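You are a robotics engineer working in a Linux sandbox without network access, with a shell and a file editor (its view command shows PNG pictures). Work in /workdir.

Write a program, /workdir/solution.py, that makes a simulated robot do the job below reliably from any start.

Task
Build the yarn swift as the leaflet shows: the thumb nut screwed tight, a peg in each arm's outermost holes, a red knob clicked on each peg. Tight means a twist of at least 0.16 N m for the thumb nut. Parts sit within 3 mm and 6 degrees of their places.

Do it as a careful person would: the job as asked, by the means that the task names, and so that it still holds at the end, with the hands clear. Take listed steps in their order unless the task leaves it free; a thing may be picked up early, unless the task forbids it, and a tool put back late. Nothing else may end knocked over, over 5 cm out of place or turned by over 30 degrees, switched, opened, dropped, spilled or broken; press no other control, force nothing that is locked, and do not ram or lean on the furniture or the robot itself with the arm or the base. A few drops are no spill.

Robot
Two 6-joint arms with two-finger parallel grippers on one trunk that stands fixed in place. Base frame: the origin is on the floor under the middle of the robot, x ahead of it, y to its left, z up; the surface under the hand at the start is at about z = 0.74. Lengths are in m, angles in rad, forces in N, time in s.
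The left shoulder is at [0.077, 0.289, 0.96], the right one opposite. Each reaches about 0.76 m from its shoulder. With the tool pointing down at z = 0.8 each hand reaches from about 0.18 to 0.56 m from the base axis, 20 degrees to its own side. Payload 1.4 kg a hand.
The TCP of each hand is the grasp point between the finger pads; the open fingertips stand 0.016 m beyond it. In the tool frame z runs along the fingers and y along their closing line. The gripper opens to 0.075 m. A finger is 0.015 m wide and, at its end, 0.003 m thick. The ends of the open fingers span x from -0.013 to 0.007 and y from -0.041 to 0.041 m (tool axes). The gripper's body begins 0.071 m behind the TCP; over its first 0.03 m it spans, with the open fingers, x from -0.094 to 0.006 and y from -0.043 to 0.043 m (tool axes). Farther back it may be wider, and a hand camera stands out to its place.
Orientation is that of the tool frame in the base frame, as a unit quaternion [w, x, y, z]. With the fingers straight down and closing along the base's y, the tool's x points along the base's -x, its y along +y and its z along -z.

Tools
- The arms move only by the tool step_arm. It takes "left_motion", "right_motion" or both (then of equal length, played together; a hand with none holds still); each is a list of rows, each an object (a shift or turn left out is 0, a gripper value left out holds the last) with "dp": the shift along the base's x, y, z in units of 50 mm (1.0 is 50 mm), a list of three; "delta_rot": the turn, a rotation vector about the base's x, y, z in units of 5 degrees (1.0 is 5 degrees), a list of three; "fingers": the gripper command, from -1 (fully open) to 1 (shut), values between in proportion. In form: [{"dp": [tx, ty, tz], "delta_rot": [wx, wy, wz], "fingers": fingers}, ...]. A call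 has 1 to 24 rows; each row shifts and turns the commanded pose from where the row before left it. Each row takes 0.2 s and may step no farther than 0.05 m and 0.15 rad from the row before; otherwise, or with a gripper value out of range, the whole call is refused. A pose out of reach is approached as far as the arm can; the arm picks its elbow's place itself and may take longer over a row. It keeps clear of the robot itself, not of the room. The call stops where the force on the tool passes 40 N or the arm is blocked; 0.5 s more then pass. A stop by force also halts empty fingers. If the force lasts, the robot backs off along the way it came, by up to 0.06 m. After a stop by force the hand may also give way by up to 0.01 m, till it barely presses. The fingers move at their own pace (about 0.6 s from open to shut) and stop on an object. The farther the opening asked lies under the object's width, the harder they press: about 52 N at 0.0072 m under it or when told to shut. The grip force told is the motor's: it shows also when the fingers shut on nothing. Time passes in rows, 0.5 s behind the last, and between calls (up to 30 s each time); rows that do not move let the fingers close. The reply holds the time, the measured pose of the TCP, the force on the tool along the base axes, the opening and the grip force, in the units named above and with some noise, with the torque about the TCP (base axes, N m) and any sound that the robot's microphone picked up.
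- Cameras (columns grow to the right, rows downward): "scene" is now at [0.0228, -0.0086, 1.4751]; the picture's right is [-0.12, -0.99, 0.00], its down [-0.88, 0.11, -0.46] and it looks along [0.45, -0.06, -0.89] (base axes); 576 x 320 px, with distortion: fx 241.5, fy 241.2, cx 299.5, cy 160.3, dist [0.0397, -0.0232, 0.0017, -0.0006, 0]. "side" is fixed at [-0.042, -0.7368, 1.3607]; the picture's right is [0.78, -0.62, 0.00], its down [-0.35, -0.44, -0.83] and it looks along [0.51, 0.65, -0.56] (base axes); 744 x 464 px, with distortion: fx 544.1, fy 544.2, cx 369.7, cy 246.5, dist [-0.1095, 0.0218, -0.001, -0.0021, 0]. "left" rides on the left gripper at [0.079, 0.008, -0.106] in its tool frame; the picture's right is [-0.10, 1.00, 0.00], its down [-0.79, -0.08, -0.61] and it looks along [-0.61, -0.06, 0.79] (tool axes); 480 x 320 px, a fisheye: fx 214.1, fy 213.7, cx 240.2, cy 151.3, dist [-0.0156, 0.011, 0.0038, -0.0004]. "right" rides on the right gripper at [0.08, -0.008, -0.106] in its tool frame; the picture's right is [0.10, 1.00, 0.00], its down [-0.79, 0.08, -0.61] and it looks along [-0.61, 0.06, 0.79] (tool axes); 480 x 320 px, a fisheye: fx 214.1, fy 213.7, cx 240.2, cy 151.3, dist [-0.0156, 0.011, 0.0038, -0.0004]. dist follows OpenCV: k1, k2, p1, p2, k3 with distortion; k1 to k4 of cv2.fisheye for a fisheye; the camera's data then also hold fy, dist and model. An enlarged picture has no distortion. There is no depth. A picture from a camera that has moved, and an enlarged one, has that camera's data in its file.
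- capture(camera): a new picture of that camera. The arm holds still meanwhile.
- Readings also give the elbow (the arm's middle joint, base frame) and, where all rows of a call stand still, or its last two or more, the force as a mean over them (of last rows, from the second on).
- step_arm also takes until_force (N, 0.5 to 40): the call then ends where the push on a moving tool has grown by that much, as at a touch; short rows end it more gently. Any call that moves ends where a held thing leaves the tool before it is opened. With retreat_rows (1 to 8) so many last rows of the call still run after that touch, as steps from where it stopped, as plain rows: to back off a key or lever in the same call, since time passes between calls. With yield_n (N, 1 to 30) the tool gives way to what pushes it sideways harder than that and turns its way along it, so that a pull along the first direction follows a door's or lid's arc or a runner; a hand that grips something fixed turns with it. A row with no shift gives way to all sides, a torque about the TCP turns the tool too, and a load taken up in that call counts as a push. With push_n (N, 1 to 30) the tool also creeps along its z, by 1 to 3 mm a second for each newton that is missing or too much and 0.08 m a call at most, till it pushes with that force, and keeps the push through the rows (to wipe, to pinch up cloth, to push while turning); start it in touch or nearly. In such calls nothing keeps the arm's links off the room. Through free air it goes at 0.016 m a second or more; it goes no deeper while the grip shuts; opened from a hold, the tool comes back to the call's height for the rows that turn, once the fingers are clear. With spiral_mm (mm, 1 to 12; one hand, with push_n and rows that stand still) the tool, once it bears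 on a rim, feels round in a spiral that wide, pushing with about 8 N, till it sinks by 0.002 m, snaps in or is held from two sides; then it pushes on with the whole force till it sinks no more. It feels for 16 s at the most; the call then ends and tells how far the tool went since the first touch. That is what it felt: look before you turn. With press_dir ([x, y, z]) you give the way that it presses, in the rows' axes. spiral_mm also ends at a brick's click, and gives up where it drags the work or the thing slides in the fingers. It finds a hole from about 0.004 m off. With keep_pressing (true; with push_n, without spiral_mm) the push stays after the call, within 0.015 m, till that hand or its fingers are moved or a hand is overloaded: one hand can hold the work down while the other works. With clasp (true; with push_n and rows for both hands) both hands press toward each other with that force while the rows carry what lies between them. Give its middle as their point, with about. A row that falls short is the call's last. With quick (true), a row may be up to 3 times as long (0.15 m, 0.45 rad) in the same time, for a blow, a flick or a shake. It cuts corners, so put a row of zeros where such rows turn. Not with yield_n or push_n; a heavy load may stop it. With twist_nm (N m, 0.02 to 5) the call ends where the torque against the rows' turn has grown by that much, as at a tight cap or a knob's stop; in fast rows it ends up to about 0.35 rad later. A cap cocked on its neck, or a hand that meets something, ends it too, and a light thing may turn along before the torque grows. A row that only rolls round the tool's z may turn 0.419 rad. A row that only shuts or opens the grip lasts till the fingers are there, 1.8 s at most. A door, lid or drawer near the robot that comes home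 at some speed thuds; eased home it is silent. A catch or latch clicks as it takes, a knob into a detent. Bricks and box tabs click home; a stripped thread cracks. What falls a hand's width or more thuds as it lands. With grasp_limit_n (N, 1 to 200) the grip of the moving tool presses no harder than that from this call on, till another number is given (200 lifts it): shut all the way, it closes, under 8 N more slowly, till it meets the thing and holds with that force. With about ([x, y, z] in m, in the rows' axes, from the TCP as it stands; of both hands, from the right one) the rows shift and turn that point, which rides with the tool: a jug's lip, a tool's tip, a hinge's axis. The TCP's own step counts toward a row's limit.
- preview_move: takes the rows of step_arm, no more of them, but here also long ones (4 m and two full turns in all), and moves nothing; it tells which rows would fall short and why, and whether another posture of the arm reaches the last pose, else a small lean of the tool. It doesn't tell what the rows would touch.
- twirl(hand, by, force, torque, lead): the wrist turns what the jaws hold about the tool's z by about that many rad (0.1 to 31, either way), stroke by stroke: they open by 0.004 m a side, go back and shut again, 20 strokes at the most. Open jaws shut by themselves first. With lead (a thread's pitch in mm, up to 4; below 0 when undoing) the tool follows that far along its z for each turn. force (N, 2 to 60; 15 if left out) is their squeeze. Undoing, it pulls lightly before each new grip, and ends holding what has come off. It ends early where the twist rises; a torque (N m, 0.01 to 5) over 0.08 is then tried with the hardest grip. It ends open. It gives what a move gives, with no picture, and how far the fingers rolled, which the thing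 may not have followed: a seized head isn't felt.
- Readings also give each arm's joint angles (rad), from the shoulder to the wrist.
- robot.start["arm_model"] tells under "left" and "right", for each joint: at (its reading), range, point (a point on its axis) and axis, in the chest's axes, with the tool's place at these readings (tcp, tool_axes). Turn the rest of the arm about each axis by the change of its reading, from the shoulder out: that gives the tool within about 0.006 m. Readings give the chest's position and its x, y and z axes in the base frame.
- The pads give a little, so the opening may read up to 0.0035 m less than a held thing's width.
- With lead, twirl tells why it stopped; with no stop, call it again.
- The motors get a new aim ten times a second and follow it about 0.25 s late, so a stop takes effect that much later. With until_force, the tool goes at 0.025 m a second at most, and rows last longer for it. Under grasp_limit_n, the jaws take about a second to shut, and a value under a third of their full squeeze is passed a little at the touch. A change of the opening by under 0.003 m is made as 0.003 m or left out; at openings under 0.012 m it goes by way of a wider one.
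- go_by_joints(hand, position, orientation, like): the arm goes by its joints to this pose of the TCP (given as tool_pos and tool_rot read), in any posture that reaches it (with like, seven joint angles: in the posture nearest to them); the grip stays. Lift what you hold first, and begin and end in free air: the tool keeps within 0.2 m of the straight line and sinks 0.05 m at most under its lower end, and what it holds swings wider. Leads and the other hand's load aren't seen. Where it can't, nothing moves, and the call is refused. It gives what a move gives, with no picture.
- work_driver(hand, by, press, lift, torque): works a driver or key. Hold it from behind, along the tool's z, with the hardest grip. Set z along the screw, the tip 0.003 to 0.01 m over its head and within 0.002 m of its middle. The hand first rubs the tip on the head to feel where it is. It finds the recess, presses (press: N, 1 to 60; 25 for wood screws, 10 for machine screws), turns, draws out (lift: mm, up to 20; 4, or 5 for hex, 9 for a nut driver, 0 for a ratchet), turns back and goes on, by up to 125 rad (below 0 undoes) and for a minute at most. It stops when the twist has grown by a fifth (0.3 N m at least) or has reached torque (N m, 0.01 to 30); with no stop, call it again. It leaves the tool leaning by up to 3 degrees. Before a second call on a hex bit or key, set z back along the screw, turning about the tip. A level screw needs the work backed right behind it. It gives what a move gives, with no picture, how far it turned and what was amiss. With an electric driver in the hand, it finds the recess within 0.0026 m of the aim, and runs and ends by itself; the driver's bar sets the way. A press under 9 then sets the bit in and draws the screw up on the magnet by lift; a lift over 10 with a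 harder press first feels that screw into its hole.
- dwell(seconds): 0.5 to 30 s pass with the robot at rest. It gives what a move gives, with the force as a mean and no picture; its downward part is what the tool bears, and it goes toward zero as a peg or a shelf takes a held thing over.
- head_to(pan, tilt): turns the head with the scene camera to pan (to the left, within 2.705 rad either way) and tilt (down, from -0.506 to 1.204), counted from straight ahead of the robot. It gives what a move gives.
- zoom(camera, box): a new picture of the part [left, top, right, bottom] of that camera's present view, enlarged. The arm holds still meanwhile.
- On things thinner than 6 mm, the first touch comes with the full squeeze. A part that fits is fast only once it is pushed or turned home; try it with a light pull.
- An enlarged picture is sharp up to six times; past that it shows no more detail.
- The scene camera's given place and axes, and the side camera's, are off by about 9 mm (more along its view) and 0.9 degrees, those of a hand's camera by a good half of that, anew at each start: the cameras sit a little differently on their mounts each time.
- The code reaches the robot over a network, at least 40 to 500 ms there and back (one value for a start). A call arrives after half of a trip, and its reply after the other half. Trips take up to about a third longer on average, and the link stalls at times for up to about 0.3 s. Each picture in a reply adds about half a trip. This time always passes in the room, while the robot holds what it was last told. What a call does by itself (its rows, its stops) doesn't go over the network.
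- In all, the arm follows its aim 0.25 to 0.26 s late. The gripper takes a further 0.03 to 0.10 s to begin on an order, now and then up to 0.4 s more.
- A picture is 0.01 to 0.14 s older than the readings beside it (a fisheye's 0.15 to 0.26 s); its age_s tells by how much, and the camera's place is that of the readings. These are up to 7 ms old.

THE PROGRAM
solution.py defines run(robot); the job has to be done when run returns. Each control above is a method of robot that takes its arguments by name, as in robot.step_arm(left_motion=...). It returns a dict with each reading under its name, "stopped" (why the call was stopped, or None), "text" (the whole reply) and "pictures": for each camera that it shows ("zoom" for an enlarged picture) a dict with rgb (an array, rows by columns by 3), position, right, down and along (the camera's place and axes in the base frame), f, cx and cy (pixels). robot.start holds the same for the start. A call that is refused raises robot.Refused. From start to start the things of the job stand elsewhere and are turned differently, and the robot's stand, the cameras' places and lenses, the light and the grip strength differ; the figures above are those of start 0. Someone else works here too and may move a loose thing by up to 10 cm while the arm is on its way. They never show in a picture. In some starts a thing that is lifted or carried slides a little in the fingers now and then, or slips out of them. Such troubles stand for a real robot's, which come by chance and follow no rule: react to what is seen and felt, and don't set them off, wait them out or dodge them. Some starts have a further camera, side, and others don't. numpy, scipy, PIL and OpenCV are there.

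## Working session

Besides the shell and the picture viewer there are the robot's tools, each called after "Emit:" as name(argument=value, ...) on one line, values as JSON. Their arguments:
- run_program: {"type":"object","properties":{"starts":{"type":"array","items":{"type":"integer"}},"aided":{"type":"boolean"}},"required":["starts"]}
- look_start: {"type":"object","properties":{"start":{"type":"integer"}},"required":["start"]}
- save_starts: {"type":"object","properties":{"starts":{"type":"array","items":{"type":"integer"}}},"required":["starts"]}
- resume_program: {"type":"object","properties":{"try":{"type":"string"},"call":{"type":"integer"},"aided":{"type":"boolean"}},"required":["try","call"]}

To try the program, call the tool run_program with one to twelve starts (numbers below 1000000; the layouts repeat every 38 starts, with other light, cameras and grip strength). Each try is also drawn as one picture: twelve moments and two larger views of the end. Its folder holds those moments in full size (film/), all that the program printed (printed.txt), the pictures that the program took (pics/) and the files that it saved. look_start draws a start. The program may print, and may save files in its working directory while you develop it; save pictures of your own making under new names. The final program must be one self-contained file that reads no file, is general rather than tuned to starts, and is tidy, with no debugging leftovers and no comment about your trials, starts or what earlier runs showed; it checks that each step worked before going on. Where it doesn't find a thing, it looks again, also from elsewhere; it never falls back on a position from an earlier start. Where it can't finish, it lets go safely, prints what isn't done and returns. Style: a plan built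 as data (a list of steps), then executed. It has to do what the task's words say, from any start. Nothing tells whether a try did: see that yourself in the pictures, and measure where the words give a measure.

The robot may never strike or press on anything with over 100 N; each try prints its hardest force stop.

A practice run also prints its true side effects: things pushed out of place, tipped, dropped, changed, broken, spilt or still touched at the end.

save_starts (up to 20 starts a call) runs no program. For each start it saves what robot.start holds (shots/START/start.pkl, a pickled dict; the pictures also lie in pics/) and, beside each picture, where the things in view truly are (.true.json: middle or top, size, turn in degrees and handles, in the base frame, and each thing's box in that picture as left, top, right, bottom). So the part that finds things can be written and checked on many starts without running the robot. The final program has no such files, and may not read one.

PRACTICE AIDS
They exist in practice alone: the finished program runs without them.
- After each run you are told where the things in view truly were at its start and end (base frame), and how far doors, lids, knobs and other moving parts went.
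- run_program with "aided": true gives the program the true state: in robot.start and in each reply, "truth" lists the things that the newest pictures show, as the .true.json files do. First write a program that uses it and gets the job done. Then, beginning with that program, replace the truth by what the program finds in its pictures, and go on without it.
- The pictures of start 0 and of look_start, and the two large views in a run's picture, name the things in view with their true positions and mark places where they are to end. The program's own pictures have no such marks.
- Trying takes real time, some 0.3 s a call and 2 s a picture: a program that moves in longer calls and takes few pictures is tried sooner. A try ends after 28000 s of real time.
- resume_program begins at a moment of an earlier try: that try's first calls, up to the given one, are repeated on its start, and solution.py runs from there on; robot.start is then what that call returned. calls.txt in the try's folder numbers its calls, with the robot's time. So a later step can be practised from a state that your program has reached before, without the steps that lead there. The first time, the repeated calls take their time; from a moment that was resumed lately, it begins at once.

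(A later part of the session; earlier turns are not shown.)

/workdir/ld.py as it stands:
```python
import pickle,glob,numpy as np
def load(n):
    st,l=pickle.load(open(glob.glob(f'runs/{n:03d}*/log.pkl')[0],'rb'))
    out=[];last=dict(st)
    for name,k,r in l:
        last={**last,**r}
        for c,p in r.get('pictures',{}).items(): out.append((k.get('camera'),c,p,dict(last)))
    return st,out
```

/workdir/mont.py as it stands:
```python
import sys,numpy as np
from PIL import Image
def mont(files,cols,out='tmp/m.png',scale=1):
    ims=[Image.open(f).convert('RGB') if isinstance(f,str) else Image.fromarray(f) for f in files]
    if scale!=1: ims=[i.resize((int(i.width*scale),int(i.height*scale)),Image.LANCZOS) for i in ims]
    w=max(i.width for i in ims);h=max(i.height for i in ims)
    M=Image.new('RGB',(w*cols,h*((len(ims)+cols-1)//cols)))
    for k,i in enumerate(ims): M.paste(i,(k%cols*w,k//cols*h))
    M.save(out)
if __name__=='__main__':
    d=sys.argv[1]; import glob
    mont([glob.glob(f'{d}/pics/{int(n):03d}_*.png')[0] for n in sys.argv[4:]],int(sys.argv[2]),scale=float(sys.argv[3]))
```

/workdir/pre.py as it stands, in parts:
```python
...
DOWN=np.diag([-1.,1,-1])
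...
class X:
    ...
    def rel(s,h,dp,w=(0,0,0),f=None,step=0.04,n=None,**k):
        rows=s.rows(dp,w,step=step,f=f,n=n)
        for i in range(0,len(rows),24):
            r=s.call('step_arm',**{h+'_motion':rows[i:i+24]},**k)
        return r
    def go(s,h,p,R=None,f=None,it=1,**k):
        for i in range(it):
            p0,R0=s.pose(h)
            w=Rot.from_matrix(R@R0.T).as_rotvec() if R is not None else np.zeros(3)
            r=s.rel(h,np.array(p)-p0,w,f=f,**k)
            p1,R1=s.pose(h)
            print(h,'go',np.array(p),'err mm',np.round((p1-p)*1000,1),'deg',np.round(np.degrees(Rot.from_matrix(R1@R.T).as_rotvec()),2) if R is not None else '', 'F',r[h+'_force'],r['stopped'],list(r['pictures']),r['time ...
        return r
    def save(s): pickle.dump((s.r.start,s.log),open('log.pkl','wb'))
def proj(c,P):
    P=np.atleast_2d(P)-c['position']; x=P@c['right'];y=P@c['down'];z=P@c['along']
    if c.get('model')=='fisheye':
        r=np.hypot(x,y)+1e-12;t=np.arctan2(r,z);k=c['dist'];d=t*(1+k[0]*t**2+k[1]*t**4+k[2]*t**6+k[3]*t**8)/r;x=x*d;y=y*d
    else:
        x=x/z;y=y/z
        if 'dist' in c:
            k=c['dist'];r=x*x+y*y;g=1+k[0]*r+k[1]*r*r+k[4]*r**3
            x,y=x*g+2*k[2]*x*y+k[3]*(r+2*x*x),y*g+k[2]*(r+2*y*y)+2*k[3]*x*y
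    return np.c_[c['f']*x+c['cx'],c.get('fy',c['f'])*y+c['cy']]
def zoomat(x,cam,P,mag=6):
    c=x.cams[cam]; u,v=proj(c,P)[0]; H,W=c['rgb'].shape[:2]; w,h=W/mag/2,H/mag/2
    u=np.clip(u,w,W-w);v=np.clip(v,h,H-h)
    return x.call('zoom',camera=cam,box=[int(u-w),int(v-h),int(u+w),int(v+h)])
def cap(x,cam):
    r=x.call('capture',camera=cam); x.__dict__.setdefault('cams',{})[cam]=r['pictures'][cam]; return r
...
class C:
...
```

View /workdir/tmp/m.png

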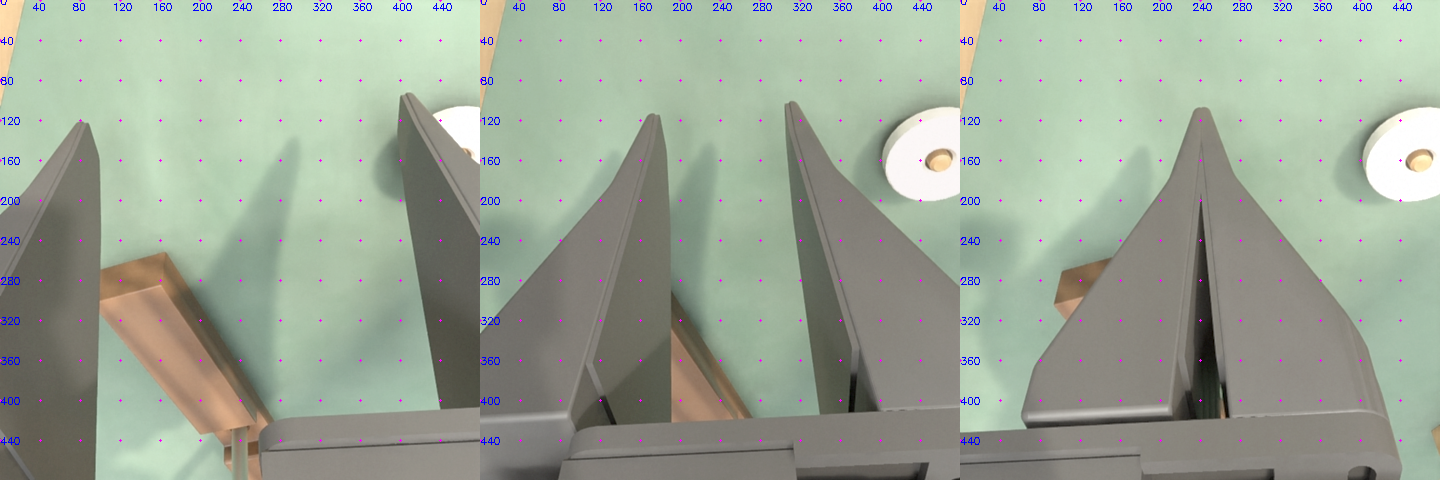

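```bash
mkdir -p /workdir/src; cd /workdir; cat > src/a_geom.py <<'EOF'
"""Builds the yarn swift: feet, spacer, washer, arms, thumb nut, pegs and knobs.

The arms are soft and their readings are degrees off, so every fine move is aimed by
fitting a solid model of the kit to the hand camera's pictures. The job itself is the
list PLAN at the end of the file.
"""
import itertools

import cv2
import numpy as np
from scipy.spatial import ConvexHull
from scipy.spatial.transform import Rotation

MM = 0.001
DEG = np.pi / 180
X, Y, Z = np.eye(3)


# --------------------------------------------------------------------------- rigid motions

def unit(v):
    return v / (np.linalg.norm(v, axis=-1, keepdims=True) + 1e-12)


def turn(rotvec):
    return cv2.Rodrigues(np.asarray(rotvec, float))[0]


def rotvec(R):
    return Rotation.from_matrix(R).as_rotvec()


def pose(p=(0, 0, 0), R=None):
    T = np.eye(4)
    T[:3, 3] = p
    if R is not None:
        T[:3, :3] = R
    return T


def flat(x, y, z, yaw=0.0):
    return pose((x, y, z), turn(Z * yaw))


def inv(T):
    return pose(-T[:3, :3].T @ T[:3, 3], T[:3, :3].T)


def apply(T, points):
    return np.asarray(points) @ T[:3, :3].T + T[:3, 3]


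def twist(d):
    """The motion that a six-vector (shift, turn) stands for."""
    return pose(d[:3], turn(d[3:]))


def untwist(T):
    return np.r_[T[:3, 3], rotvec(T[:3, :3])]


def shifted(T, v):
    return pose(T[:3, 3] + v, T[:3, :3])


def turned(T, w, about):
    R = turn(w)
    return pose(about + R @ (T[:3, 3] - about), R @ T[:3, :3])


def swing(a, b):
    """The shortest turn, as a rotation vector, from direction a to direction b."""
    axis = np.cross(a, b)
    if np.linalg.norm(axis) < 1e-9 and a @ b < 0:
        return np.pi * unit(np.cross(a, [0.3, 0.5, 0.8]))
    return unit(axis) * np.arctan2(np.linalg.norm(axis), a @ b)


def yaw_of(T):
    return np.arctan2(T[1, 0], T[0, 0])


def tilt_of(T):
    return np.arccos(np.clip(T[2, 2], -1, 1))


def wrap(angle, period=2 * np.pi):
    return (angle + period / 2) % period - period / 2


def heading(angle):
    return np.array([np.cos(angle), np.sin(angle), 0.0])


def spread(shift_mm, turn_deg):
    """Covariance of a pose from standard deviations along and about its own axes."""
    return np.diag(np.r_[np.ones(3) * shift_mm * MM, np.ones(3) * turn_deg * DEG] ** 2)


def carry_over(cov, T):
    """A covariance given in one frame, seen from the frame that stands at T in it."""
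    R, p = T[:3, :3], T[:3, 3]
    A = np.zeros((6, 6))
    A[:3, :3] = A[3:, 3:] = R.T
    A[:3, 3:] = R.T @ np.cross(np.eye(3), p).T
    return A @ cov @ A.T
EOF
cat > src/b_model.py <<'EOF'


# --------------------------------------------------------------------------- the solid model

COLOURS = {"mat": (125, 165, 130), "wood": (205, 160, 105), "dark": (135, 90, 65),
           "rim": (130, 95, 65), "steel": (150, 155, 150), "white": (240, 235, 235),
           "brass": (160, 125, 25), "red": (190, 45, 40), "hole": (60, 45, 30),
           "finger": (68, 68, 66), "paper": (205, 200, 190), "unknown": (128, 128, 128)}
STUFF = list(COLOURS)


class Solid:
    """A convex solid of one stuff, given by its corners in mm."""

    def __init__(self, corners, stuff, edges=True):
        corners = np.asarray(corners, float) * MM
        hull = ConvexHull(corners)
        self.stuff = STUFF.index(stuff)
        self.corners = corners[hull.vertices]
        self.centre = (corners.max(0) + corners.min(0)) / 2
        self.radius = np.linalg.norm(corners - self.centre, axis=1).max()
        self.planes = np.unique(np.round(hull.equations, 7), axis=0)
        pieces = []
        for face, (simplex, others) in enumerate(zip(hull.simplices, hull.neighbors)):
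            for k, other in enumerate(others):
                n, m = hull.equations[face, :3], hull.equations[other, :3]
                if edges and other > face and n @ m < 0.99999:
                    a, b = corners[np.delete(simplex, k)]
                    t = np.linspace(0, 1, int(np.linalg.norm(b - a) / 0.008) + 2)[:, None]
                    line = a + t * (b - a)
                    pieces += [(p, q, n, m) for p, q in zip(line, line[1:])]
        self.pieces = np.array(pieces).reshape(-1, 4, 3)

    def hit(self, origin, rays):
        """How far each ray goes before it enters the solid (inf if it never does)."""
        depth = np.full(len(rays), np.inf)
        to_centre = self.centre - origin
        near = np.flatnonzero(to_centre @ to_centre - (rays @ to_centre) ** 2 < self.radius ** 2)
        slope = rays[near] @ self.planes[:, :3].T
        t = -(self.planes[:, :3] @ origin + self.planes[:, 3]) / np.where(slope == 0, 1e-12, slope)
        enter = np.where(slope < 0, t, -np.inf).max(1)
        leave = np.where(slope >= 0, t, np.inf).min(1)
        inside = (enter < leave) & (enter > 0)
        depth[near[inside]] = enter[inside]
        return depth

    def gap(self, points):
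        """A lower bound of each point's distance from the solid; below zero inside it."""
        return (points @ self.planes[:, :3].T + self.planes[:, 3]).max(1)


def box(x, y, z, stuff, edges=True):
    return Solid(list(itertools.product(x, y, z)), stuff, edges)


def lathe(profile, stuff, x=0.0, sides=32, edges=True):
    """A turned solid from (radius, height) pairs."""
    angles = np.arange(sides) * 2 * np.pi / sides
    grow = 2 / (1 + np.cos(np.pi / sides))
    return Solid([(x + grow * r * np.cos(a), grow * r * np.sin(a), z)
                  for r, z in profile for a in angles], stuff, edges)


def bore(radius, low, high, x=0.0):
    """A hole, drawn as a dark disc on either face."""
    return lathe([(radius, low - 0.03), (radius, high + 0.03)], "hole", x, 20)


def bar(length, stuff, notch_up, holes=()):
    """A half-lapped bar with its origin under its middle."""
    half, lap = length / 2, (0, 9) if notch_up else (9, 18)
    ends = [box((s * NOTCH, s * half), (-15, 15), (0, 18), stuff) for s in (-1, 1)]
    return (ends + [box((-NOTCH, NOTCH), (-15, 15), lap, stuff), bore(4.9, *lap)]
            + [bore(4.9, 0, 18, s * x) for x in holes for s in (-1, 1)])


def finger(side):
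    """One finger in the tool's axes, with its inner face at y = 0."""
    def slab(*levels):
        return [(x, side * y, z) for level, z in levels for x, y in level]
    return [Solid(slab(FINGER[0], FINGER[1]), "finger"),
            Solid(slab(FINGER[1], FINGER[2]), "finger", edges=False)]


NOTCH = 15.3
HOLES = (105, 135, 165)
FINGER = [([(6.0, 0), (6.0, 2.0), (-3.0, 2.0), (-3.0, 0)], 16.0),
          ([(6.0, 0.7), (6.0, 7.0), (-13, 5.0), (-13, 0.7)], -5.0),
          ([(8.0, 2.5), (8.0, 27.0), (-65, 12.0), (-65, 2.5)], -66.0)]
SHAPES = {
    "board": [box((-150, 170), (-410, 410), (-1, 0), "mat"),
              box((-150, 170), (-410, 410), (-9, -1), "rim", edges=False),
              box((-900, 900), (-1200, 1200), (-30, -9), "wood", edges=False),
              box((40, 70), (-390.5, -210.5), (0, 18), "wood")],
    "foot": bar(250, "dark", True)[:3] + [lathe([(4, 9), (4, 89), (3, 90)], "steel", sides=20)],
    "cross foot": bar(250, "dark", False),
    "lower arm": bar(360, "wood", True, HOLES),
    "upper arm": bar(360, "wood", False, HOLES),
    "spacer": [lathe([(19, 0), (20, 1), (20, 7), (16, 13)], "wood"),
               lathe([(16, 12), (16, 22)], "wood"),
               lathe([(16, 21), (20, 27), (20, 33), (19, 34)], "wood"), bore(4.9, 0, 34)],
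    "washer": [lathe([(16.5, 0), (17, 0.5), (17, 5.5), (16.5, 6)], "white")],
    "nut": [lathe([(11.5, 0), (13.5, 2), (13.5, 17), (11.5, 19)], "brass"), bore(4.6, 0, 19)],
    "peg": [lathe([(3, 0), (4, 1), (4, 15)], "dark", sides=20),
            lathe([(7, 15), (7, 82)], "dark", sides=24),
            lathe([(3, 82), (3, 88), (2.3, 89)], "dark", sides=16)],
    "knob": [lathe([(8, 0), (10.5, 3), (12, 8), (11.7, 12), (10, 16), (6.5, 19), (2, 20)],
                   "red", sides=24)],
    "finger+": finger(1), "finger-": finger(-1),
    "palm": [box((-94, 12), (-66, 66), (-100, -63), "finger", edges=False)],
}


class Body:
    """A thing with its pose T, in the room or, when carried, in the tool's frame."""

    def __init__(self, kind, T, cov=None, carried=False):
        self.kind, self.T, self.cov, self.carried = kind, T, cov, carried
        self.solids = SHAPES[kind]
        self.support, self.seen = 0.0, 0

    @property
    def p(self):
        return self.T[:3, 3]
EOF
cat > src/c_vision.py <<'EOF'


# --------------------------------------------------------------------------- fitting pictures

def features(rgb):
    """Two hues and a lightness, all such that a colour cast cancels in a difference."""
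    r, g, b = np.moveaxis(np.log(np.asarray(rgb, np.float32) + 12), -1, 0)
    return np.stack([r - g, 0.7 * (b - g), 0.15 * (r + g + b)], -1)


PALETTE = features(list(COLOURS.values()))


class View:
    """One picture with its lens."""

    def __init__(self, picture):
        self.rgb = np.asarray(picture["rgb"], np.float32)
        self.smooth = cv2.GaussianBlur(self.rgb, (0, 0), 0.7)
        self.features = features(self.smooth)
        self.f = np.array([picture["f"], picture.get("fy", picture["f"])])
        self.centre = np.array([picture["cx"], picture["cy"]]) - PIXEL_MIDDLE
        self.size = np.array(self.rgb.shape[1::-1])
        self.dist, self.fisheye = picture.get("dist"), picture.get("model") == "fisheye"
        axes = np.column_stack([picture["right"], picture["down"], picture["along"]])
        self.T = pose(picture["position"], Rotation.from_matrix(axes).as_matrix())

    def project(self, P):
        """Pixels of points given in the camera's axes."""
        xy, z, k = P[..., :2], P[..., 2:], self.dist
        if self.fisheye:
            r = np.linalg.norm(xy, axis=-1, keepdims=True) + 1e-12
            t = np.arctan2(r, z)
            xy = xy / r * t * np.polyval([k[3], k[2], k[1], k[0], 1], t * t)
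        else:
            xy = xy / np.maximum(z, 1e-4)
            if k is not None:
                r = np.minimum((xy ** 2).sum(-1, keepdims=True), 2.5)
                x, y = xy[..., :1], xy[..., 1:]
                xy = xy * np.polyval([k[4], k[1], k[0], 1], r) + np.concatenate(
                    [2 * k[2] * x * y + k[3] * (r + 2 * x * x),
                     k[2] * (r + 2 * y * y) + 2 * k[3] * x * y], -1)
        return xy * self.f + self.centre

    def rays(self, uv):
        """Directions, in the camera's axes, that pixels look along."""
        xy = ((np.asarray(uv, float) - self.centre) / self.f).reshape(-1, 1, 2)
        if self.dist is not None:
            lens = cv2.fisheye if self.fisheye else cv2
            xy = lens.undistortPoints(xy, np.eye(3), np.array(self.dist, float))
        return unit(np.c_[xy.reshape(-1, 2), np.ones(len(xy))])

    def shows(self, uv, margin=3):
        inside = ((uv > margin) & (uv < self.size - 1 - margin)).all(-1)
        if self.fisheye:
            inside &= np.linalg.norm(uv - self.centre, axis=-1) < 0.48 * self.size[0] - margin
        return inside


PIXEL_MIDDLE = 0.0


def read(image, uv):
    return cv2.remap(image, uv.astype(np.float32), None, cv2.INTER_LINEAR,
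                     borderMode=cv2.BORDER_REPLICATE)


def cast(placed, rays):
    """Depth, stuff and body of the first solid on each ray from the camera."""
    depth = np.full(len(rays), np.inf)
    stuff, owner = np.full(len(rays), STUFF.index("unknown")), np.full(len(rays), -1)
    for index, (body, M) in enumerate(placed):
        origin, local = inv(M)[:3, 3], rays @ M[:3, :3]
        for solid in body.solids:
            d = solid.hit(origin, local)
            nearer = d < depth
            depth[nearer], stuff[nearer], owner[nearer] = d[nearer], solid.stuff, index
    return depth, stuff, owner


class Outline:
    """Points on the edges that a view should show, with the contrast expected across each."""

    def __init__(self, view, placed, only=None, step=4.0):
        found = [np.zeros((0, 8))]
        for index, (body, M) in enumerate(placed):
            if only is None or body in only:
                found += [self._contour(view, solid, M, index, step) for solid in body.solids]
        found = np.vstack(found)
        P, out, owner, stuff = found[:, :3], found[:, 3:6], found[:, 6].astype(int), found[:, 7]
        far = np.linalg.norm(P, axis=1)
        aside = out * far[:, None] / view.f[0]
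        depth, seen, whose = (a.reshape(4, -1) for a in cast(
            placed, unit(np.vstack([P + k * aside for k in (-2.0, -0.6, 0.6, 3.0)]))))
        contrast = PALETTE[seen[2]] - PALETTE[seen[1]]
        keep = ((seen[0] == stuff) & (seen[1] == stuff) & (whose[1] == owner)
                & (np.abs(depth[1] - far) < 0.008) & (depth[2] > far - 0.003)
                & (seen[2] == seen[3]) & (seen[2] != STUFF.index("unknown"))
                & (np.linalg.norm(contrast, axis=1) > 0.12))
        self.P, self.out, self.owner = P[keep], out[keep], owner[keep]
        self.contrast = contrast[keep] / (contrast[keep] ** 2).sum(1, keepdims=True)
        self.uv = view.project(self.P)
        along = view.project(self.P + 1e-5 * np.cross(self.out, unit(self.P))) - self.uv
        normal = unit(along[:, ::-1] * [1, -1])
        across = ((view.project(self.P + 1e-5 * self.out) - self.uv) * normal).sum(1) / 1e-5
        self.normal, self.scale = normal * np.sign(across)[:, None], np.abs(across)

    @staticmethod
    def _contour(view, solid, M, index, step):
        origin = inv(M)[:3, 3]
        a, b, n, m = solid.pieces.transpose(1, 0, 2)
        rim = (((a - origin) * n).sum(1) > 0) != (((a - origin) * m).sum(1) > 0)
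        if solid.stuff == STUFF.index("hole"):
            rim = (np.abs(n[:, 2] - m[:, 2]) > 0.5) & (np.abs(a[:, 2] - origin[2])
                                                       < np.abs(solid.centre[2] - origin[2]))
        a, b, outward = apply(M, a[rim]), apply(M, b[rim]), (n + m)[rim]
        ua, ub = view.project(a), view.project(b)
        length = np.linalg.norm(ub - ua, axis=1) * (view.shows(ua, -20) | view.shows(ub, -20))
        length = np.cumsum(np.minimum(length, 100) * (a[:, 2] > 0.01))
        if not len(length) or length[-1] < step:
            return np.zeros((0, 8))
        marks = np.arange(step / 2, length[-1], step)
        k = np.searchsorted(length, marks)
        t = (length[k] - marks) / np.diff(np.r_[0, length])[k]
        P = b[k] + t[:, None] * (a - b)[k]
        out = unit(np.cross((b - a)[k], P))
        if solid.stuff == STUFF.index("hole"):
            outward = outward * [1, 1, 0]
        out *= np.sign((out * (outward[k] @ M[:3, :3].T)).sum(1))[:, None]
        rows = np.c_[P, out, np.full(len(P), index), np.full(len(P), solid.stuff)]
        return rows[view.shows(view.project(P))]

    def likeness(self, change):
        """How well changes of colour, one row for each point, agree with the expected ones."""
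        wanted = self.contrast[:, None]
        share = (change * wanted).sum(-1)
        amiss = np.sqrt(np.maximum((change ** 2).sum(-1) * (wanted ** 2).sum(-1) - share ** 2, 0))
        return share - 0.5 * amiss

    def measure(self, view, reach):
        """How many pixels outward each edge truly lies, and whether it was found."""
        s = np.arange(-reach - 3, reach + 4)
        profile = read(view.features, self.uv[:, None] + s[:, None] * self.normal[:, None])
        like = self.likeness(profile[:, 4:] - profile[:, :-4])
        peak = (like[:, 1:-1] >= like[:, :-2]) & (like[:, 1:-1] >= like[:, 2:])
        like, s = like[:, 1:-1] * peak, s[3:-3]
        best = (np.minimum(like, 0.8) * np.exp(-0.6 * (s / reach) ** 2)).argmax(1)
        offset, found = s[best].astype(float), like[np.arange(len(best)), best] > 0.25
        fine = np.arange(-2.5, 2.6, 0.5)
        for _ in range(2):
            colour = read(view.smooth, self.uv[:, None]
                          + (offset[:, None] + fine)[..., None] * self.normal[:, None])
            inner, outer = colour[:, :2].mean(1, keepdims=True), colour[:, -2:].mean(1, keepdims=True)
            share = ((colour - inner) * (outer - inner)).sum(-1) / (((outer - inner) ** 2).sum(-1) + 1)
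            offset += np.clip(5.5 * (0.5 - np.clip(share, 0, 1).mean(1)), -1, 1)
        return offset, found

    def scan(self, view, motions, width):
        """Mean likeness of the outline after each of many motions in the camera's axes."""
        if not len(self.P):
            return np.zeros(len(motions))
        uv = view.project(np.einsum("mij,nj->nmi", motions[:, :3, :3], self.P) + motions[:, :3, 3])
        blurred = cv2.GaussianBlur(view.features, (0, 0), 0.5 * width)
        aside = width * self.normal[:, None]
        like = self.likeness(read(blurred, uv + aside) - read(blurred, uv - aside))
        return (np.clip(like, 0, 0.8) * view.shows(uv)).mean(0)


class Sight:
    """Pictures from one standing camera, whose pose C in the room is known to within cov.

    mount is the camera's pose in the tool's frame, where carried bodies are given.
    """

    def __init__(self, views, C, cov, mount=None):
        self.views, self.C, self.cov, self.mount = list(views), C, cov, mount

    def frame(self, body):
        return inv(self.mount if body.carried else self.C)

    def place(self, bodies):
        return [(body, self.frame(body) @ body.T) for body in bodies]

    def ground(self, view, uv, z):
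        """Where the rays of pixels meet the level z."""
        rays = view.rays(uv) @ self.C[:3, :3].T
        return self.C[:3, 3] + rays * ((z - self.C[2, 3]) / np.minimum(rays[:, 2:], -0.05))

    def aim(self, bodies, span):
        """Turns the camera to where the room's edges agree best with the first view."""
        view = self.views[0]
        for span, count in ((span, 15), (span / 5, 7)):
            outline = Outline(view, self.place(bodies), [b for b in bodies if not b.carried], 9)
            grid = np.linspace(-span, span, count)
            turns = list(itertools.product(grid, grid, np.linspace(-span, span, 5) * 0.7))
            motions = np.array([pose(R=turn(w)) for w in turns])
            score = outline.scan(view, motions, max(2.0, view.f[0] * (grid[1] - grid[0]) * 0.7))
            self.C = self.C @ inv(motions[score.argmax()])

    def seek(self, body, bodies, poses, width=2.5, view=0):
        """Moves a body to the best of many poses near its own; gives that pose's score."""
        outline = Outline(self.views[view], self.place(bodies), [body], 5)
        frame = self.frame(body)
        score = outline.scan(self.views[view], frame @ np.array(poses) @ inv(frame @ body.T), width)
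        body.T = poses[int(score.argmax())]
        return score.max()

    def fit(self, bodies, free=(), reaches=(10, 6, 4, 3, 3), camera=True, only=None, start=None):
        """Adjusts the camera and the free bodies, each held to its prior, to the edges seen."""
        movers = list(free)
        priors = [self.C if start is None else start] + [b.T for b in movers]
        weights = [np.linalg.inv(c) for c in [self.cov if camera else np.eye(6) * 1e-14]
                   + [b.cov for b in movers]]
        for reach in reaches:
            placed = self.place(bodies)
            rows, offsets, owners, shown = [np.zeros((0, 6 * len(priors)))], [[]], [[]], [[]]
            for view in self.views:
                outline = Outline(view, placed, only, 3.0 if view.fisheye else 5.0)
                if len(outline.P):
                    closer = 1.0 if view is self.views[0] or reach < 4 else 1.5
                    offset, found = outline.measure(view, int(reach * closer))
                    rows.append(self._slopes(outline, placed, movers)[found])
                    offsets.append(offset[found])
                    owners.append(outline.owner[found])
                    shown.append(outline.owner)
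            J, r = np.vstack(rows), np.concatenate(offsets)
            drift = np.concatenate([untwist(inv(T0) @ T) for T0, T in
                                    zip(priors, [self.C] + [b.T for b in movers])])
            prior = np.zeros((len(drift), len(drift)))
            for k, w in enumerate(weights):
                prior[6 * k:6 * k + 6, 6 * k:6 * k + 6] = w
            d = np.zeros(len(drift))
            for width in np.array([1.0, 0.7, 0.5, 0.4, 0.3, 0.25]) * reach:
                w = 0.5 / (1 + ((r - J @ d) / width) ** 2) ** 2
                H = J.T @ (J * w[:, None]) + prior
                d = np.linalg.solve(H, J.T @ (w * r) - prior @ drift)
            self.C = self.C @ twist(d[:6])
            for k, body in enumerate(movers, 1):
                body.T = body.T @ twist(d[6 * k:6 * k + 6])
        agree = np.concatenate(owners)[np.abs(r - J @ d) < 1.3]
        shown, posterior = np.concatenate(shown), np.linalg.inv(H)
        for index, body in enumerate(bodies):
            if only is None or body in only:
                body.seen = int((shown == index).sum())
                body.support = (agree == index).sum() / max(body.seen, 1)
        if camera:
            self.doubt = posterior[:6, :6]
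        for k, body in enumerate(movers, 1):
            body.doubt = posterior[6 * k:6 * k + 6, 6 * k:6 * k + 6]
        return len(agree) / max(len(shown), 1)

    @staticmethod
    def _slopes(outline, placed, movers):
        """Pixels that each edge point moves outward for each motion of camera and bodies."""
        g = outline.out * outline.scale[:, None]
        J = np.zeros((len(g), 6 + 6 * len(movers)))
        for index, (body, M) in enumerate(placed):
            mine = outline.owner == index
            P, G = outline.P[mine], g[mine]
            if not body.carried:
                J[mine, :6] = -np.c_[G, np.cross(P, G)]
            if body in movers:
                k = 6 + 6 * movers.index(body)
                J[mine, k:k + 6] = np.c_[G @ M[:3, :3], np.cross(P - M[:3, 3], G) @ M[:3, :3]]
        return J
EOF
cat > dev.py <<'EOF'
import glob,pickle,time,json
for _f in sorted(glob.glob('/workdir/src/[a-c]_*.py')): exec(compile(open(_f).read(),_f,'exec'))
from mont import mont
from ld import load
np.set_printoptions(precision=2, suppress=True, linewidth=200)
def q2T(d,h):
    q=d[h+'_tool_rot']; return pose(d[h+'_tool_pos'],Rotation.from_quat([*q[1:],q[0]]).as_matrix())
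def truth_bodies(truth):
    out=[]
    for t in truth:
        if 'yaw' not in t: continue
        c=np.array(t['centre']); n=t['name']; yaw=t['yaw']*DEG
        k={'swift foot':'foot','cross foot':'cross foot','swift spacer':'spacer','thrust washer':'washer','thumb nut':'nut','swift peg':'peg','peg knob':'knob'}.get(n)
        if n=='swift arm': k='upper arm' if t['tilt']>90 else 'lower arm'
        if k: out.append(Body(k,flat(c[0],c[1],c[2]-t['size'][2]/2,yaw),spread([3,3,.5],[.3,.3,3])))
    w=[b for b in out if b.kind=='washer'][0]
    o=np.array([w.p[0]+.01,w.p[1]-.19,.749])
    out=[b for b in out if b.kind!='foot']
    return [Body('board',flat(*o)),Body('foot',flat(*o,-45*DEG))]+out
def hand_bodies(g):
    return [Body('finger+',pose((0,g/2,0)),carried=True),Body('finger-',pose((0,-g/2,0)),carried=True),Body('palm',pose(),carried=True)]
def overlay(s,bodies,k=0,scale=2,reach=3,crop=None,step=4):
    v=s.views[k]; im=cv2.resize(v.rgb.astype(np.uint8),None,fx=scale,fy=scale,interpolation=cv2.INTER_CUBIC)
    o=Outline(v,s.place(bodies),None,step)
    if len(o.P):
        off,ok=o.measure(v,reach)
        for uv,d,f in zip(o.uv,off,ok):
            u,w=((uv+0.5)*scale-0.5).round().astype(int)
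            im[max(w-(scale>1),0):w+1,max(u-(scale>1),0):u+1]=(0,0,255) if f and abs(d)<1.3 else (255,0,255)
    if crop: im=im[crop[1]*scale:crop[3]*scale,crop[0]*scale:crop[2]*scale]
    return im
def fmt(T): d=untwist(T); return '%s mm %s deg'%(np.round(d[:3]*1000,1),np.round(d[3:]/DEG,2))
def all_truth(s):
    th={}
    for f in glob.glob(f'shots/{s}/pics/*.true.json'):
        for t in json.load(open(f))['things']:
            if 'centre' in t: th[(t['name'],tuple(t['centre']))]=t
    return list(th.values())
EOF
cat > t1.py <<'EOF'
from dev import *
st,o=load(5)
B=truth_bodies(all_truth(7))
sc=[View(p) for c,k,p,d in o if c=='scene']
s=Sight(sc,sc[0].T,spread(10,1))
t=time.time(); s.aim(B,3*DEG); print(time.time()-t); print(s.fit(B,reaches=(8,6,4,3,3)),time.time()-t,fmt(inv(sc[0].T)@s.C))
print([(b.kind,b.seen,round(b.support,2)) for b in B])
mont([overlay(s,B,k,scale=1) for k in (1,2,3,4,5,6)],2,scale=1.4)
pickle.dump(s.C,open('tmp/C_scene7.pkl','wb'))
EOF
python3 t1.py
```

```text
0.09824538230895996
0.8121708601521358 0.45768165588378906 [0.9 3.4 9.8] mm [ 0.28 -0.76 -1.13] deg
[('board', 807, np.float64(0.77)), ('foot', 315, np.float64(0.94)), ('cross foot', 551, np.float64(0.96)), ('spacer', 64, np.float64(0.75)), ('washer', 39, np.float64(0.9)), ('lower arm', 817, np.float64(0.79)), ('upper arm', 503, np.float64(0.69)), ('peg', 53, np.float64(0.85)), ('peg', 55, np.float64(0.84)), ('peg', 58, np.float64(0.88)), ('peg', 55, np.float64(0.82)), ('nut', 8, np.float64(0.75)), ('knob', 18, np.float64(0.39)), ('knob', 65, np.float64(0.69)), ('knob', 5, np.float64(1.0)), ('knob', 5, np.float64(1.0))]
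```

View /workdir/tmp/m.png

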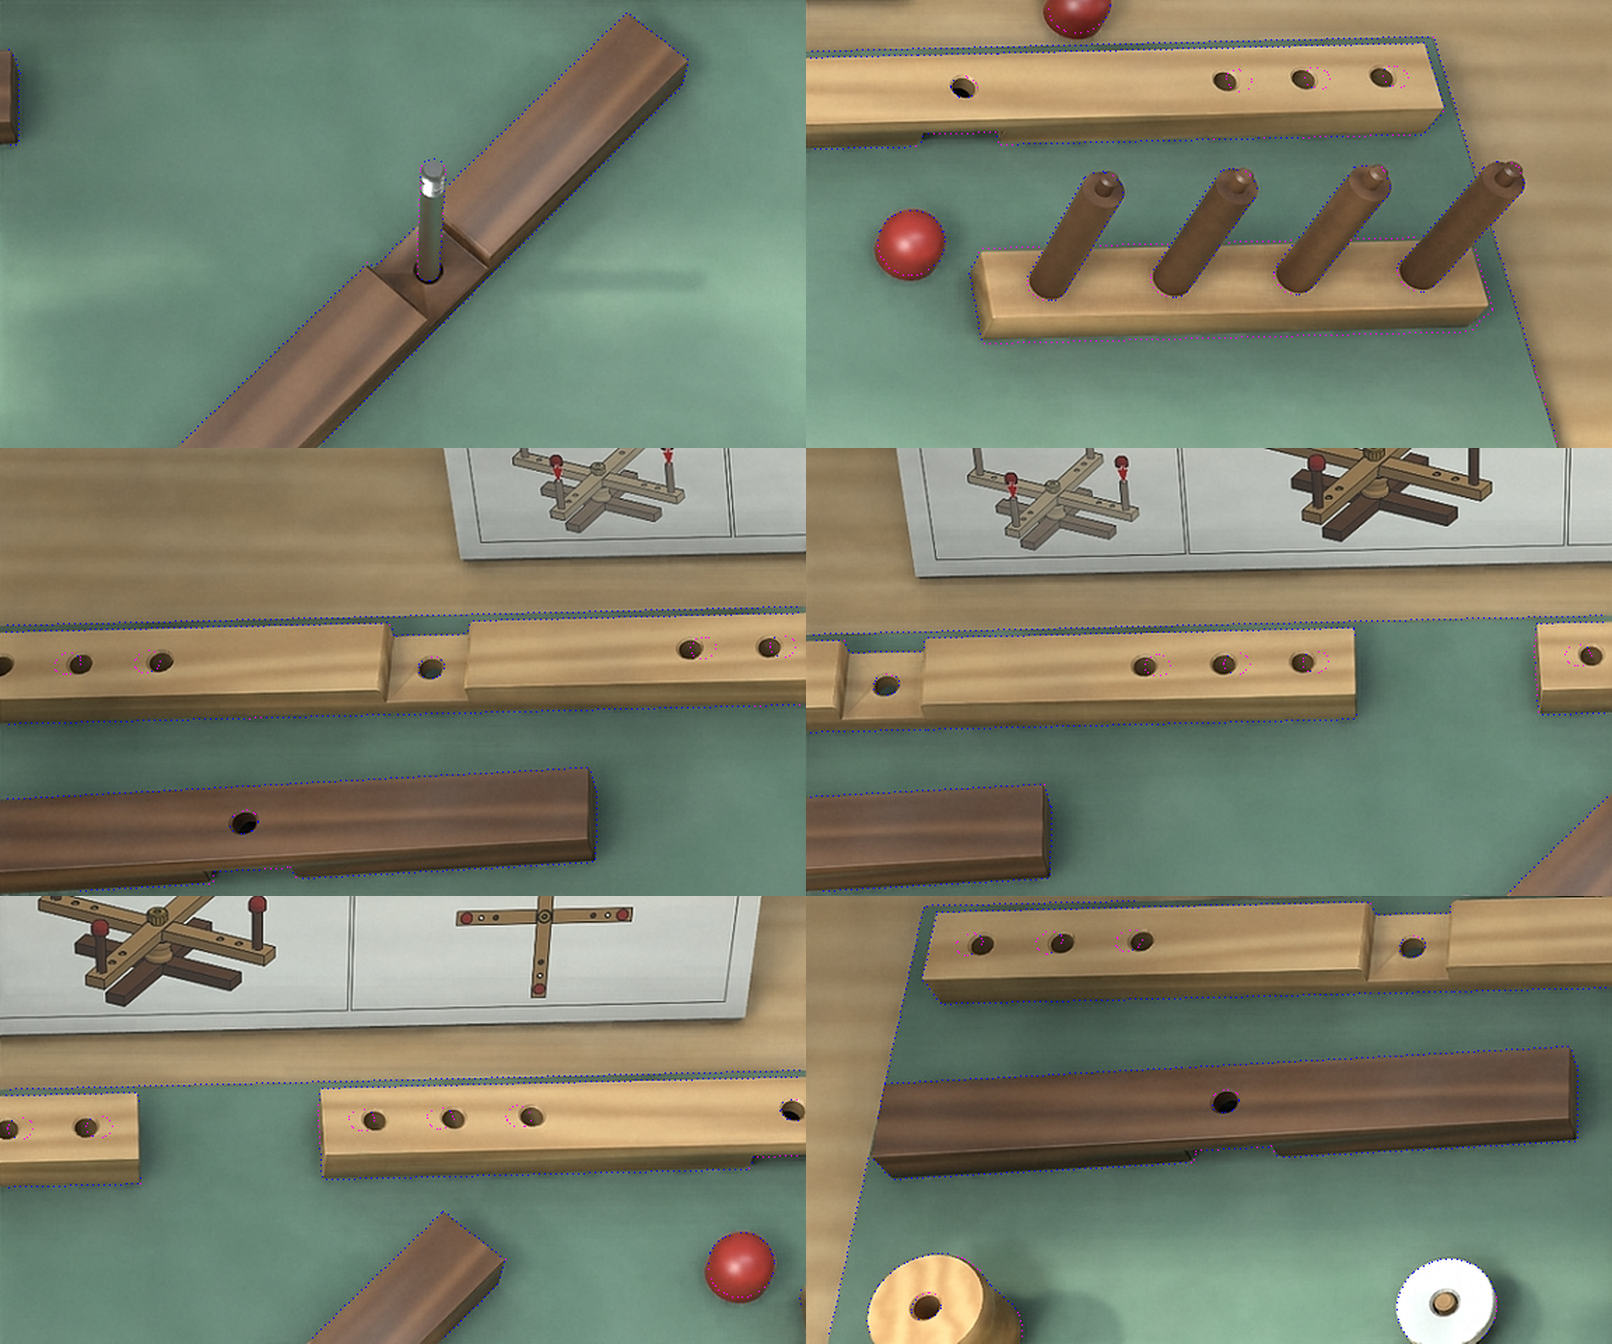

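```bash
cd /workdir
sed -i 's/HOLES = (105, 135, 165)/HOLES = (100, 130, 160)/; s/box((40, 70), (-390.5, -210.5)/box((41, 69), (-390, -210)/' src/b_model.py
cat > t2.py <<'EOF'
from dev import *
import dev
def groups(o):
    G=[]
    for c,k,p,d in o:
        if k!='zoom': G.append((c,d,[p]))
        else: G[-1][2].append(p)
    return G
if __name__=='__main__':
  for run in (5,10):
    st,o=load(run)
    for c,d,ps in groups(o):
        if c in('scene',): continue
        B=truth_bodies(all_truth(7))
        vs=[View(p) for p in ps]
        if c=='side':
            s=Sight(vs,vs[0].T,spread(10,1)); s.aim(B,3*DEG)
        else:
            T=q2T(d,c); mount=inv(T)@vs[0].T
            B+=hand_bodies(d[c+'_opening'])
            s=Sight(vs,vs[0].T,spread(15,5),mount); s.aim(B,8*DEG)
        q=s.fit(B,reaches=(14,10,6,4,3,3),only=[b for b in B if not b.carried])
        if c=='side': print(c,round(q,2),fmt(inv(vs[0].T)@s.C)); continue
        Tt=s.C@inv(mount)
        print(c,round(q,2),T[:3,3]*1000,'true-read',(Tt-T)[:3,3]*1000,rotvec(Tt[:3,:3]@T[:3,:3].T)/DEG,'sd',np.sqrt(np.diag(s.doubt))*np.r_[[1000]*3,[57]*3])
EOF
python3 t2.py
```

```text
side 0.54 [-0.   3.3 -2.5] mm [-0.36 -0.16  0.12] deg
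left 0.88 [334.9 158.4 801.3] true-read [ 6.43  1.9  -4.6 ] [0.82 0.23 1.56] sd [0.2  0.31 0.16 0.1  0.06 0.05]
left 0.67 [241.4 240.5 813.5] true-read [ 4.81 -0.   -3.37] [0.66 0.91 1.66] sd [0.41 0.62 0.33 0.18 0.1  0.11]
left 0.84 [328.8 -26.6 872.5] true-read [ 7.18  1.2  -6.69] [1.06 0.27 1.5 ] sd [0.18 0.31 0.2  0.06 0.04 0.03]
right 0.76 [ 392.3 -305.   883.3] true-read [ 0.82 -0.32  1.07] [-3.76  0.78  7.01] sd [0.18 0.17 0.11 0.04 0.05 0.03]
left 0.37 [488.4 184.4 802.9] true-read [ 5.87 -1.05 -3.33] [0.75 0.26 1.51] sd [0.44 0.37 0.16 0.12 0.14 0.04]
left 0.91 [247.4 155.9 807.4] true-read [ 2.95 -1.17 -5.1 ] [ 1.12 -0.52  1.82] sd [0.47 0.54 0.27 0.14 0.11 0.07]
left 0.91 [247.3 155.9 807.3] true-read [ 2.87 -1.24 -5.3 ] [ 1.12 -0.51  1.85] sd [0.4  0.54 0.26 0.14 0.1  0.09]
left 0.92 [247.  155.8 807.1] true-read [ 2.86 -1.45 -5.2 ] [ 1.2  -0.47  1.92] sd [0.34 0.5  0.22 0.14 0.09 0.09]
left 0.95 [246.9 155.9 807. ] true-read [ 2.74 -1.23 -5.24] [ 1.1  -0.51  1.79] sd [0.36 0.61 0.19 0.17 0.09 0.07]
side 0.64 [ 1.3  5.7 -2.4] mm [-0.25 -0.22  0.13] deg
side 0.65 [ 1.1  5.3 -2.6] mm [-0.27 -0.22  0.12] deg
```

```bash
cd /workdir; cat pre.py > solution.py; cat >> solution.py <<'EOF'
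def show(x,names,cam='side'):
    r=cap(x,cam)
    for t in r['truth']:
        if t['name'] in names: print('   ',t['name'],t['centre'],t.get('yaw'),t.get('tilt'))
def run(robot):
    x=X(robot)
    x.go('right',[0.25,-0.45,1.0],DOWN)
    x.go('left',[0.25,0.10,0.9],DOWN,f=1)
    x.go('left',[0.28,0.075,0.775],DOWN,it=2)
    for i in range(5):
        r=x.rel('left',[-0.0,-0.02,0],until_force=15); print(r['stopped'],r['left_tool_pos'],r['left_force'])
        show(x,['swift foot']); 
        if i in (1,3,4): zoomat(x,'side',x.pose('left')[0],6); cap(x,'left')
    x.rel('left',[0,0.05,0]); x.rel('left',[0,0.0,0.12]); x.go('left',[0.25,0.35,0.95],DOWN)
    show(x,['swift foot','swift project board'])
    x.save()
EOF
```

```text
(no output)
```

Emit:
run_program(starts=[7], aided=true)

```text
start 7: the program ran to its end; ended at 25 s after 24 calls; force stops 0; side effects: none; picture: runs/011_start7/film.png
truly, at the start (base frame, m): cross foot middle [0.405, 0.245, 0.758], turned -88.0 degrees; swift spacer middle [0.32, 0.331, 0.766], turned -127.0 degrees; thrust washer middle [0.325, 0.16, 0.76], turned -90.0 degrees; swift arm middle [0.475, 0.185, 0.758], turned -90.0 degrees; swift arm middle [0.475, -0.245, 0.758], turned -90.0 degrees; swift peg middle [0.39, -0.262, 0.796], turned -90.0 degrees; swift peg middle [0.39, -0.307, 0.796], turned -90.0 degrees; swift peg middle [0.39, -0.352, 0.796], turned -90.0 degrees; swift peg middle [0.39, -0.397, 0.796], turned -90.0 degrees; thumb nut middle [0.239, 0.242, 0.758], turned -170.0 degrees; peg knob middle [0.525, -0.303, 0.75], turned 87.0 degrees; peg knob middle [0.413, -0.218, 0.759], turned 14.0 degrees; peg knob middle [0.229, -0.248, 0.759], turned 38.0 degrees; peg knob middle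 [0.253, -0.177, 0.759], turned -149.0 degrees; swift foot middle [0.335, -0.03, 0.794], turned -45.0 degrees; swift project board middle [0.345, -0.03, 0.753], turned -90.0 degrees
truly, at the end (base frame, m): cross foot middle [0.405, 0.245, 0.758], turned -88.0 degrees; swift spacer middle [0.32, 0.331, 0.766], turned -127.0 degrees; thrust washer middle [0.325, 0.16, 0.76], turned -90.0 degrees; swift arm middle [0.475, 0.185, 0.758], turned -90.0 degrees; swift arm middle [0.475, -0.245, 0.758], turned -90.0 degrees; swift peg middle [0.39, -0.262, 0.796], turned -90.0 degrees; swift peg middle [0.39, -0.307, 0.796], turned -90.0 degrees; swift peg middle [0.39, -0.352, 0.796], turned -90.0 degrees; swift peg middle [0.39, -0.397, 0.796], turned -90.0 degrees; thumb nut middle [0.239, 0.242, 0.758], turned -170.0 degrees; peg knob middle [0.525, -0.303, 0.75], turned 87.0 degrees; peg knob middle [0.413, -0.218, 0.759], turned 14.0 degrees; peg knob middle [0.229, -0.248, 0.759], turned 38.0 degrees; peg knob middle [0.253, -0.177, 0.759], turned -149.0 degrees; red jumper middle [0.383, -0.699, 0.767], its own corners (two of the hem, then the upper outer ends) [[0.392, -0.606, 0.745], [0.436, -0.811, 0.742], [0.373, -0.72, 0.741], [0.361, -0.707, 0.741]], the middle of its top edge [0.455, -0.723, 0.742], 15% lying open
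right go [ 0.25 -0.45  1.  ] err mm [-2.6  3.  -0.3] deg [-0.69 -0.11 -2.06] F [-3.0, 1.9, -2.8] None [] 2.5
left go [0.25 0.1  0.9 ] err mm [-2.6  2.3  1.7] deg [ 0.8   1.37 -2.06] F [3.3, -2.6, 0.7] None [] 4.1
left go [0.28  0.075 0.775] err mm [-2.6 -2.2  6.1] deg [-0.57 -0.34  0.8 ] F [-0.1, -1.6, 1.3] None [] 5.6
left go [0.28  0.075 0.775] err mm [ 1.9 -3.1 -1. ] deg [-1.03 -0.92  1.15] F [-2.1, 0.7, 1.4] None [] 6.7
None [0.2837, 0.055, 0.7719] [-4.1, 3.9, 1.8]
    swift foot [0.335, -0.03, 0.794] -45.0 0
None [0.2843, 0.0373, 0.7728] [-3.5, 4.4, 1.0]
    swift foot [0.334, -0.033, 0.794] -43.0 0
None [0.2838, 0.0182, 0.7729] [-2.5, 5.0, 1.6]
    swift foot [0.333, -0.04, 0.794] -37.0 0
None [0.2845, -0.0012, 0.7741] [-3.3, 4.6, 0.4]
    swift foot [0.332, -0.049, 0.794] -32.0 0
None [0.285, -0.0196, 0.7746] [-2.9, 5.6, 0.7]
    swift foot [0.332, -0.059, 0.794] -25.0 0
left go [0.25 0.35 0.95] err mm [-3.5  1.5 -1. ] deg [0.8  1.03 1.83] F [-0.8, 0.0, -3.0] None [] 24.7
```

```bash
cd /workdir; python3 -c "
from ld import *; from mont import *
st,o=load(11)
mont([p['rgb'][:320,130:610] if k=='zoom' else p['rgb'] for c,k,p,d in o if k in('zoom','left')],2)"
```

```text
(no output)
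```

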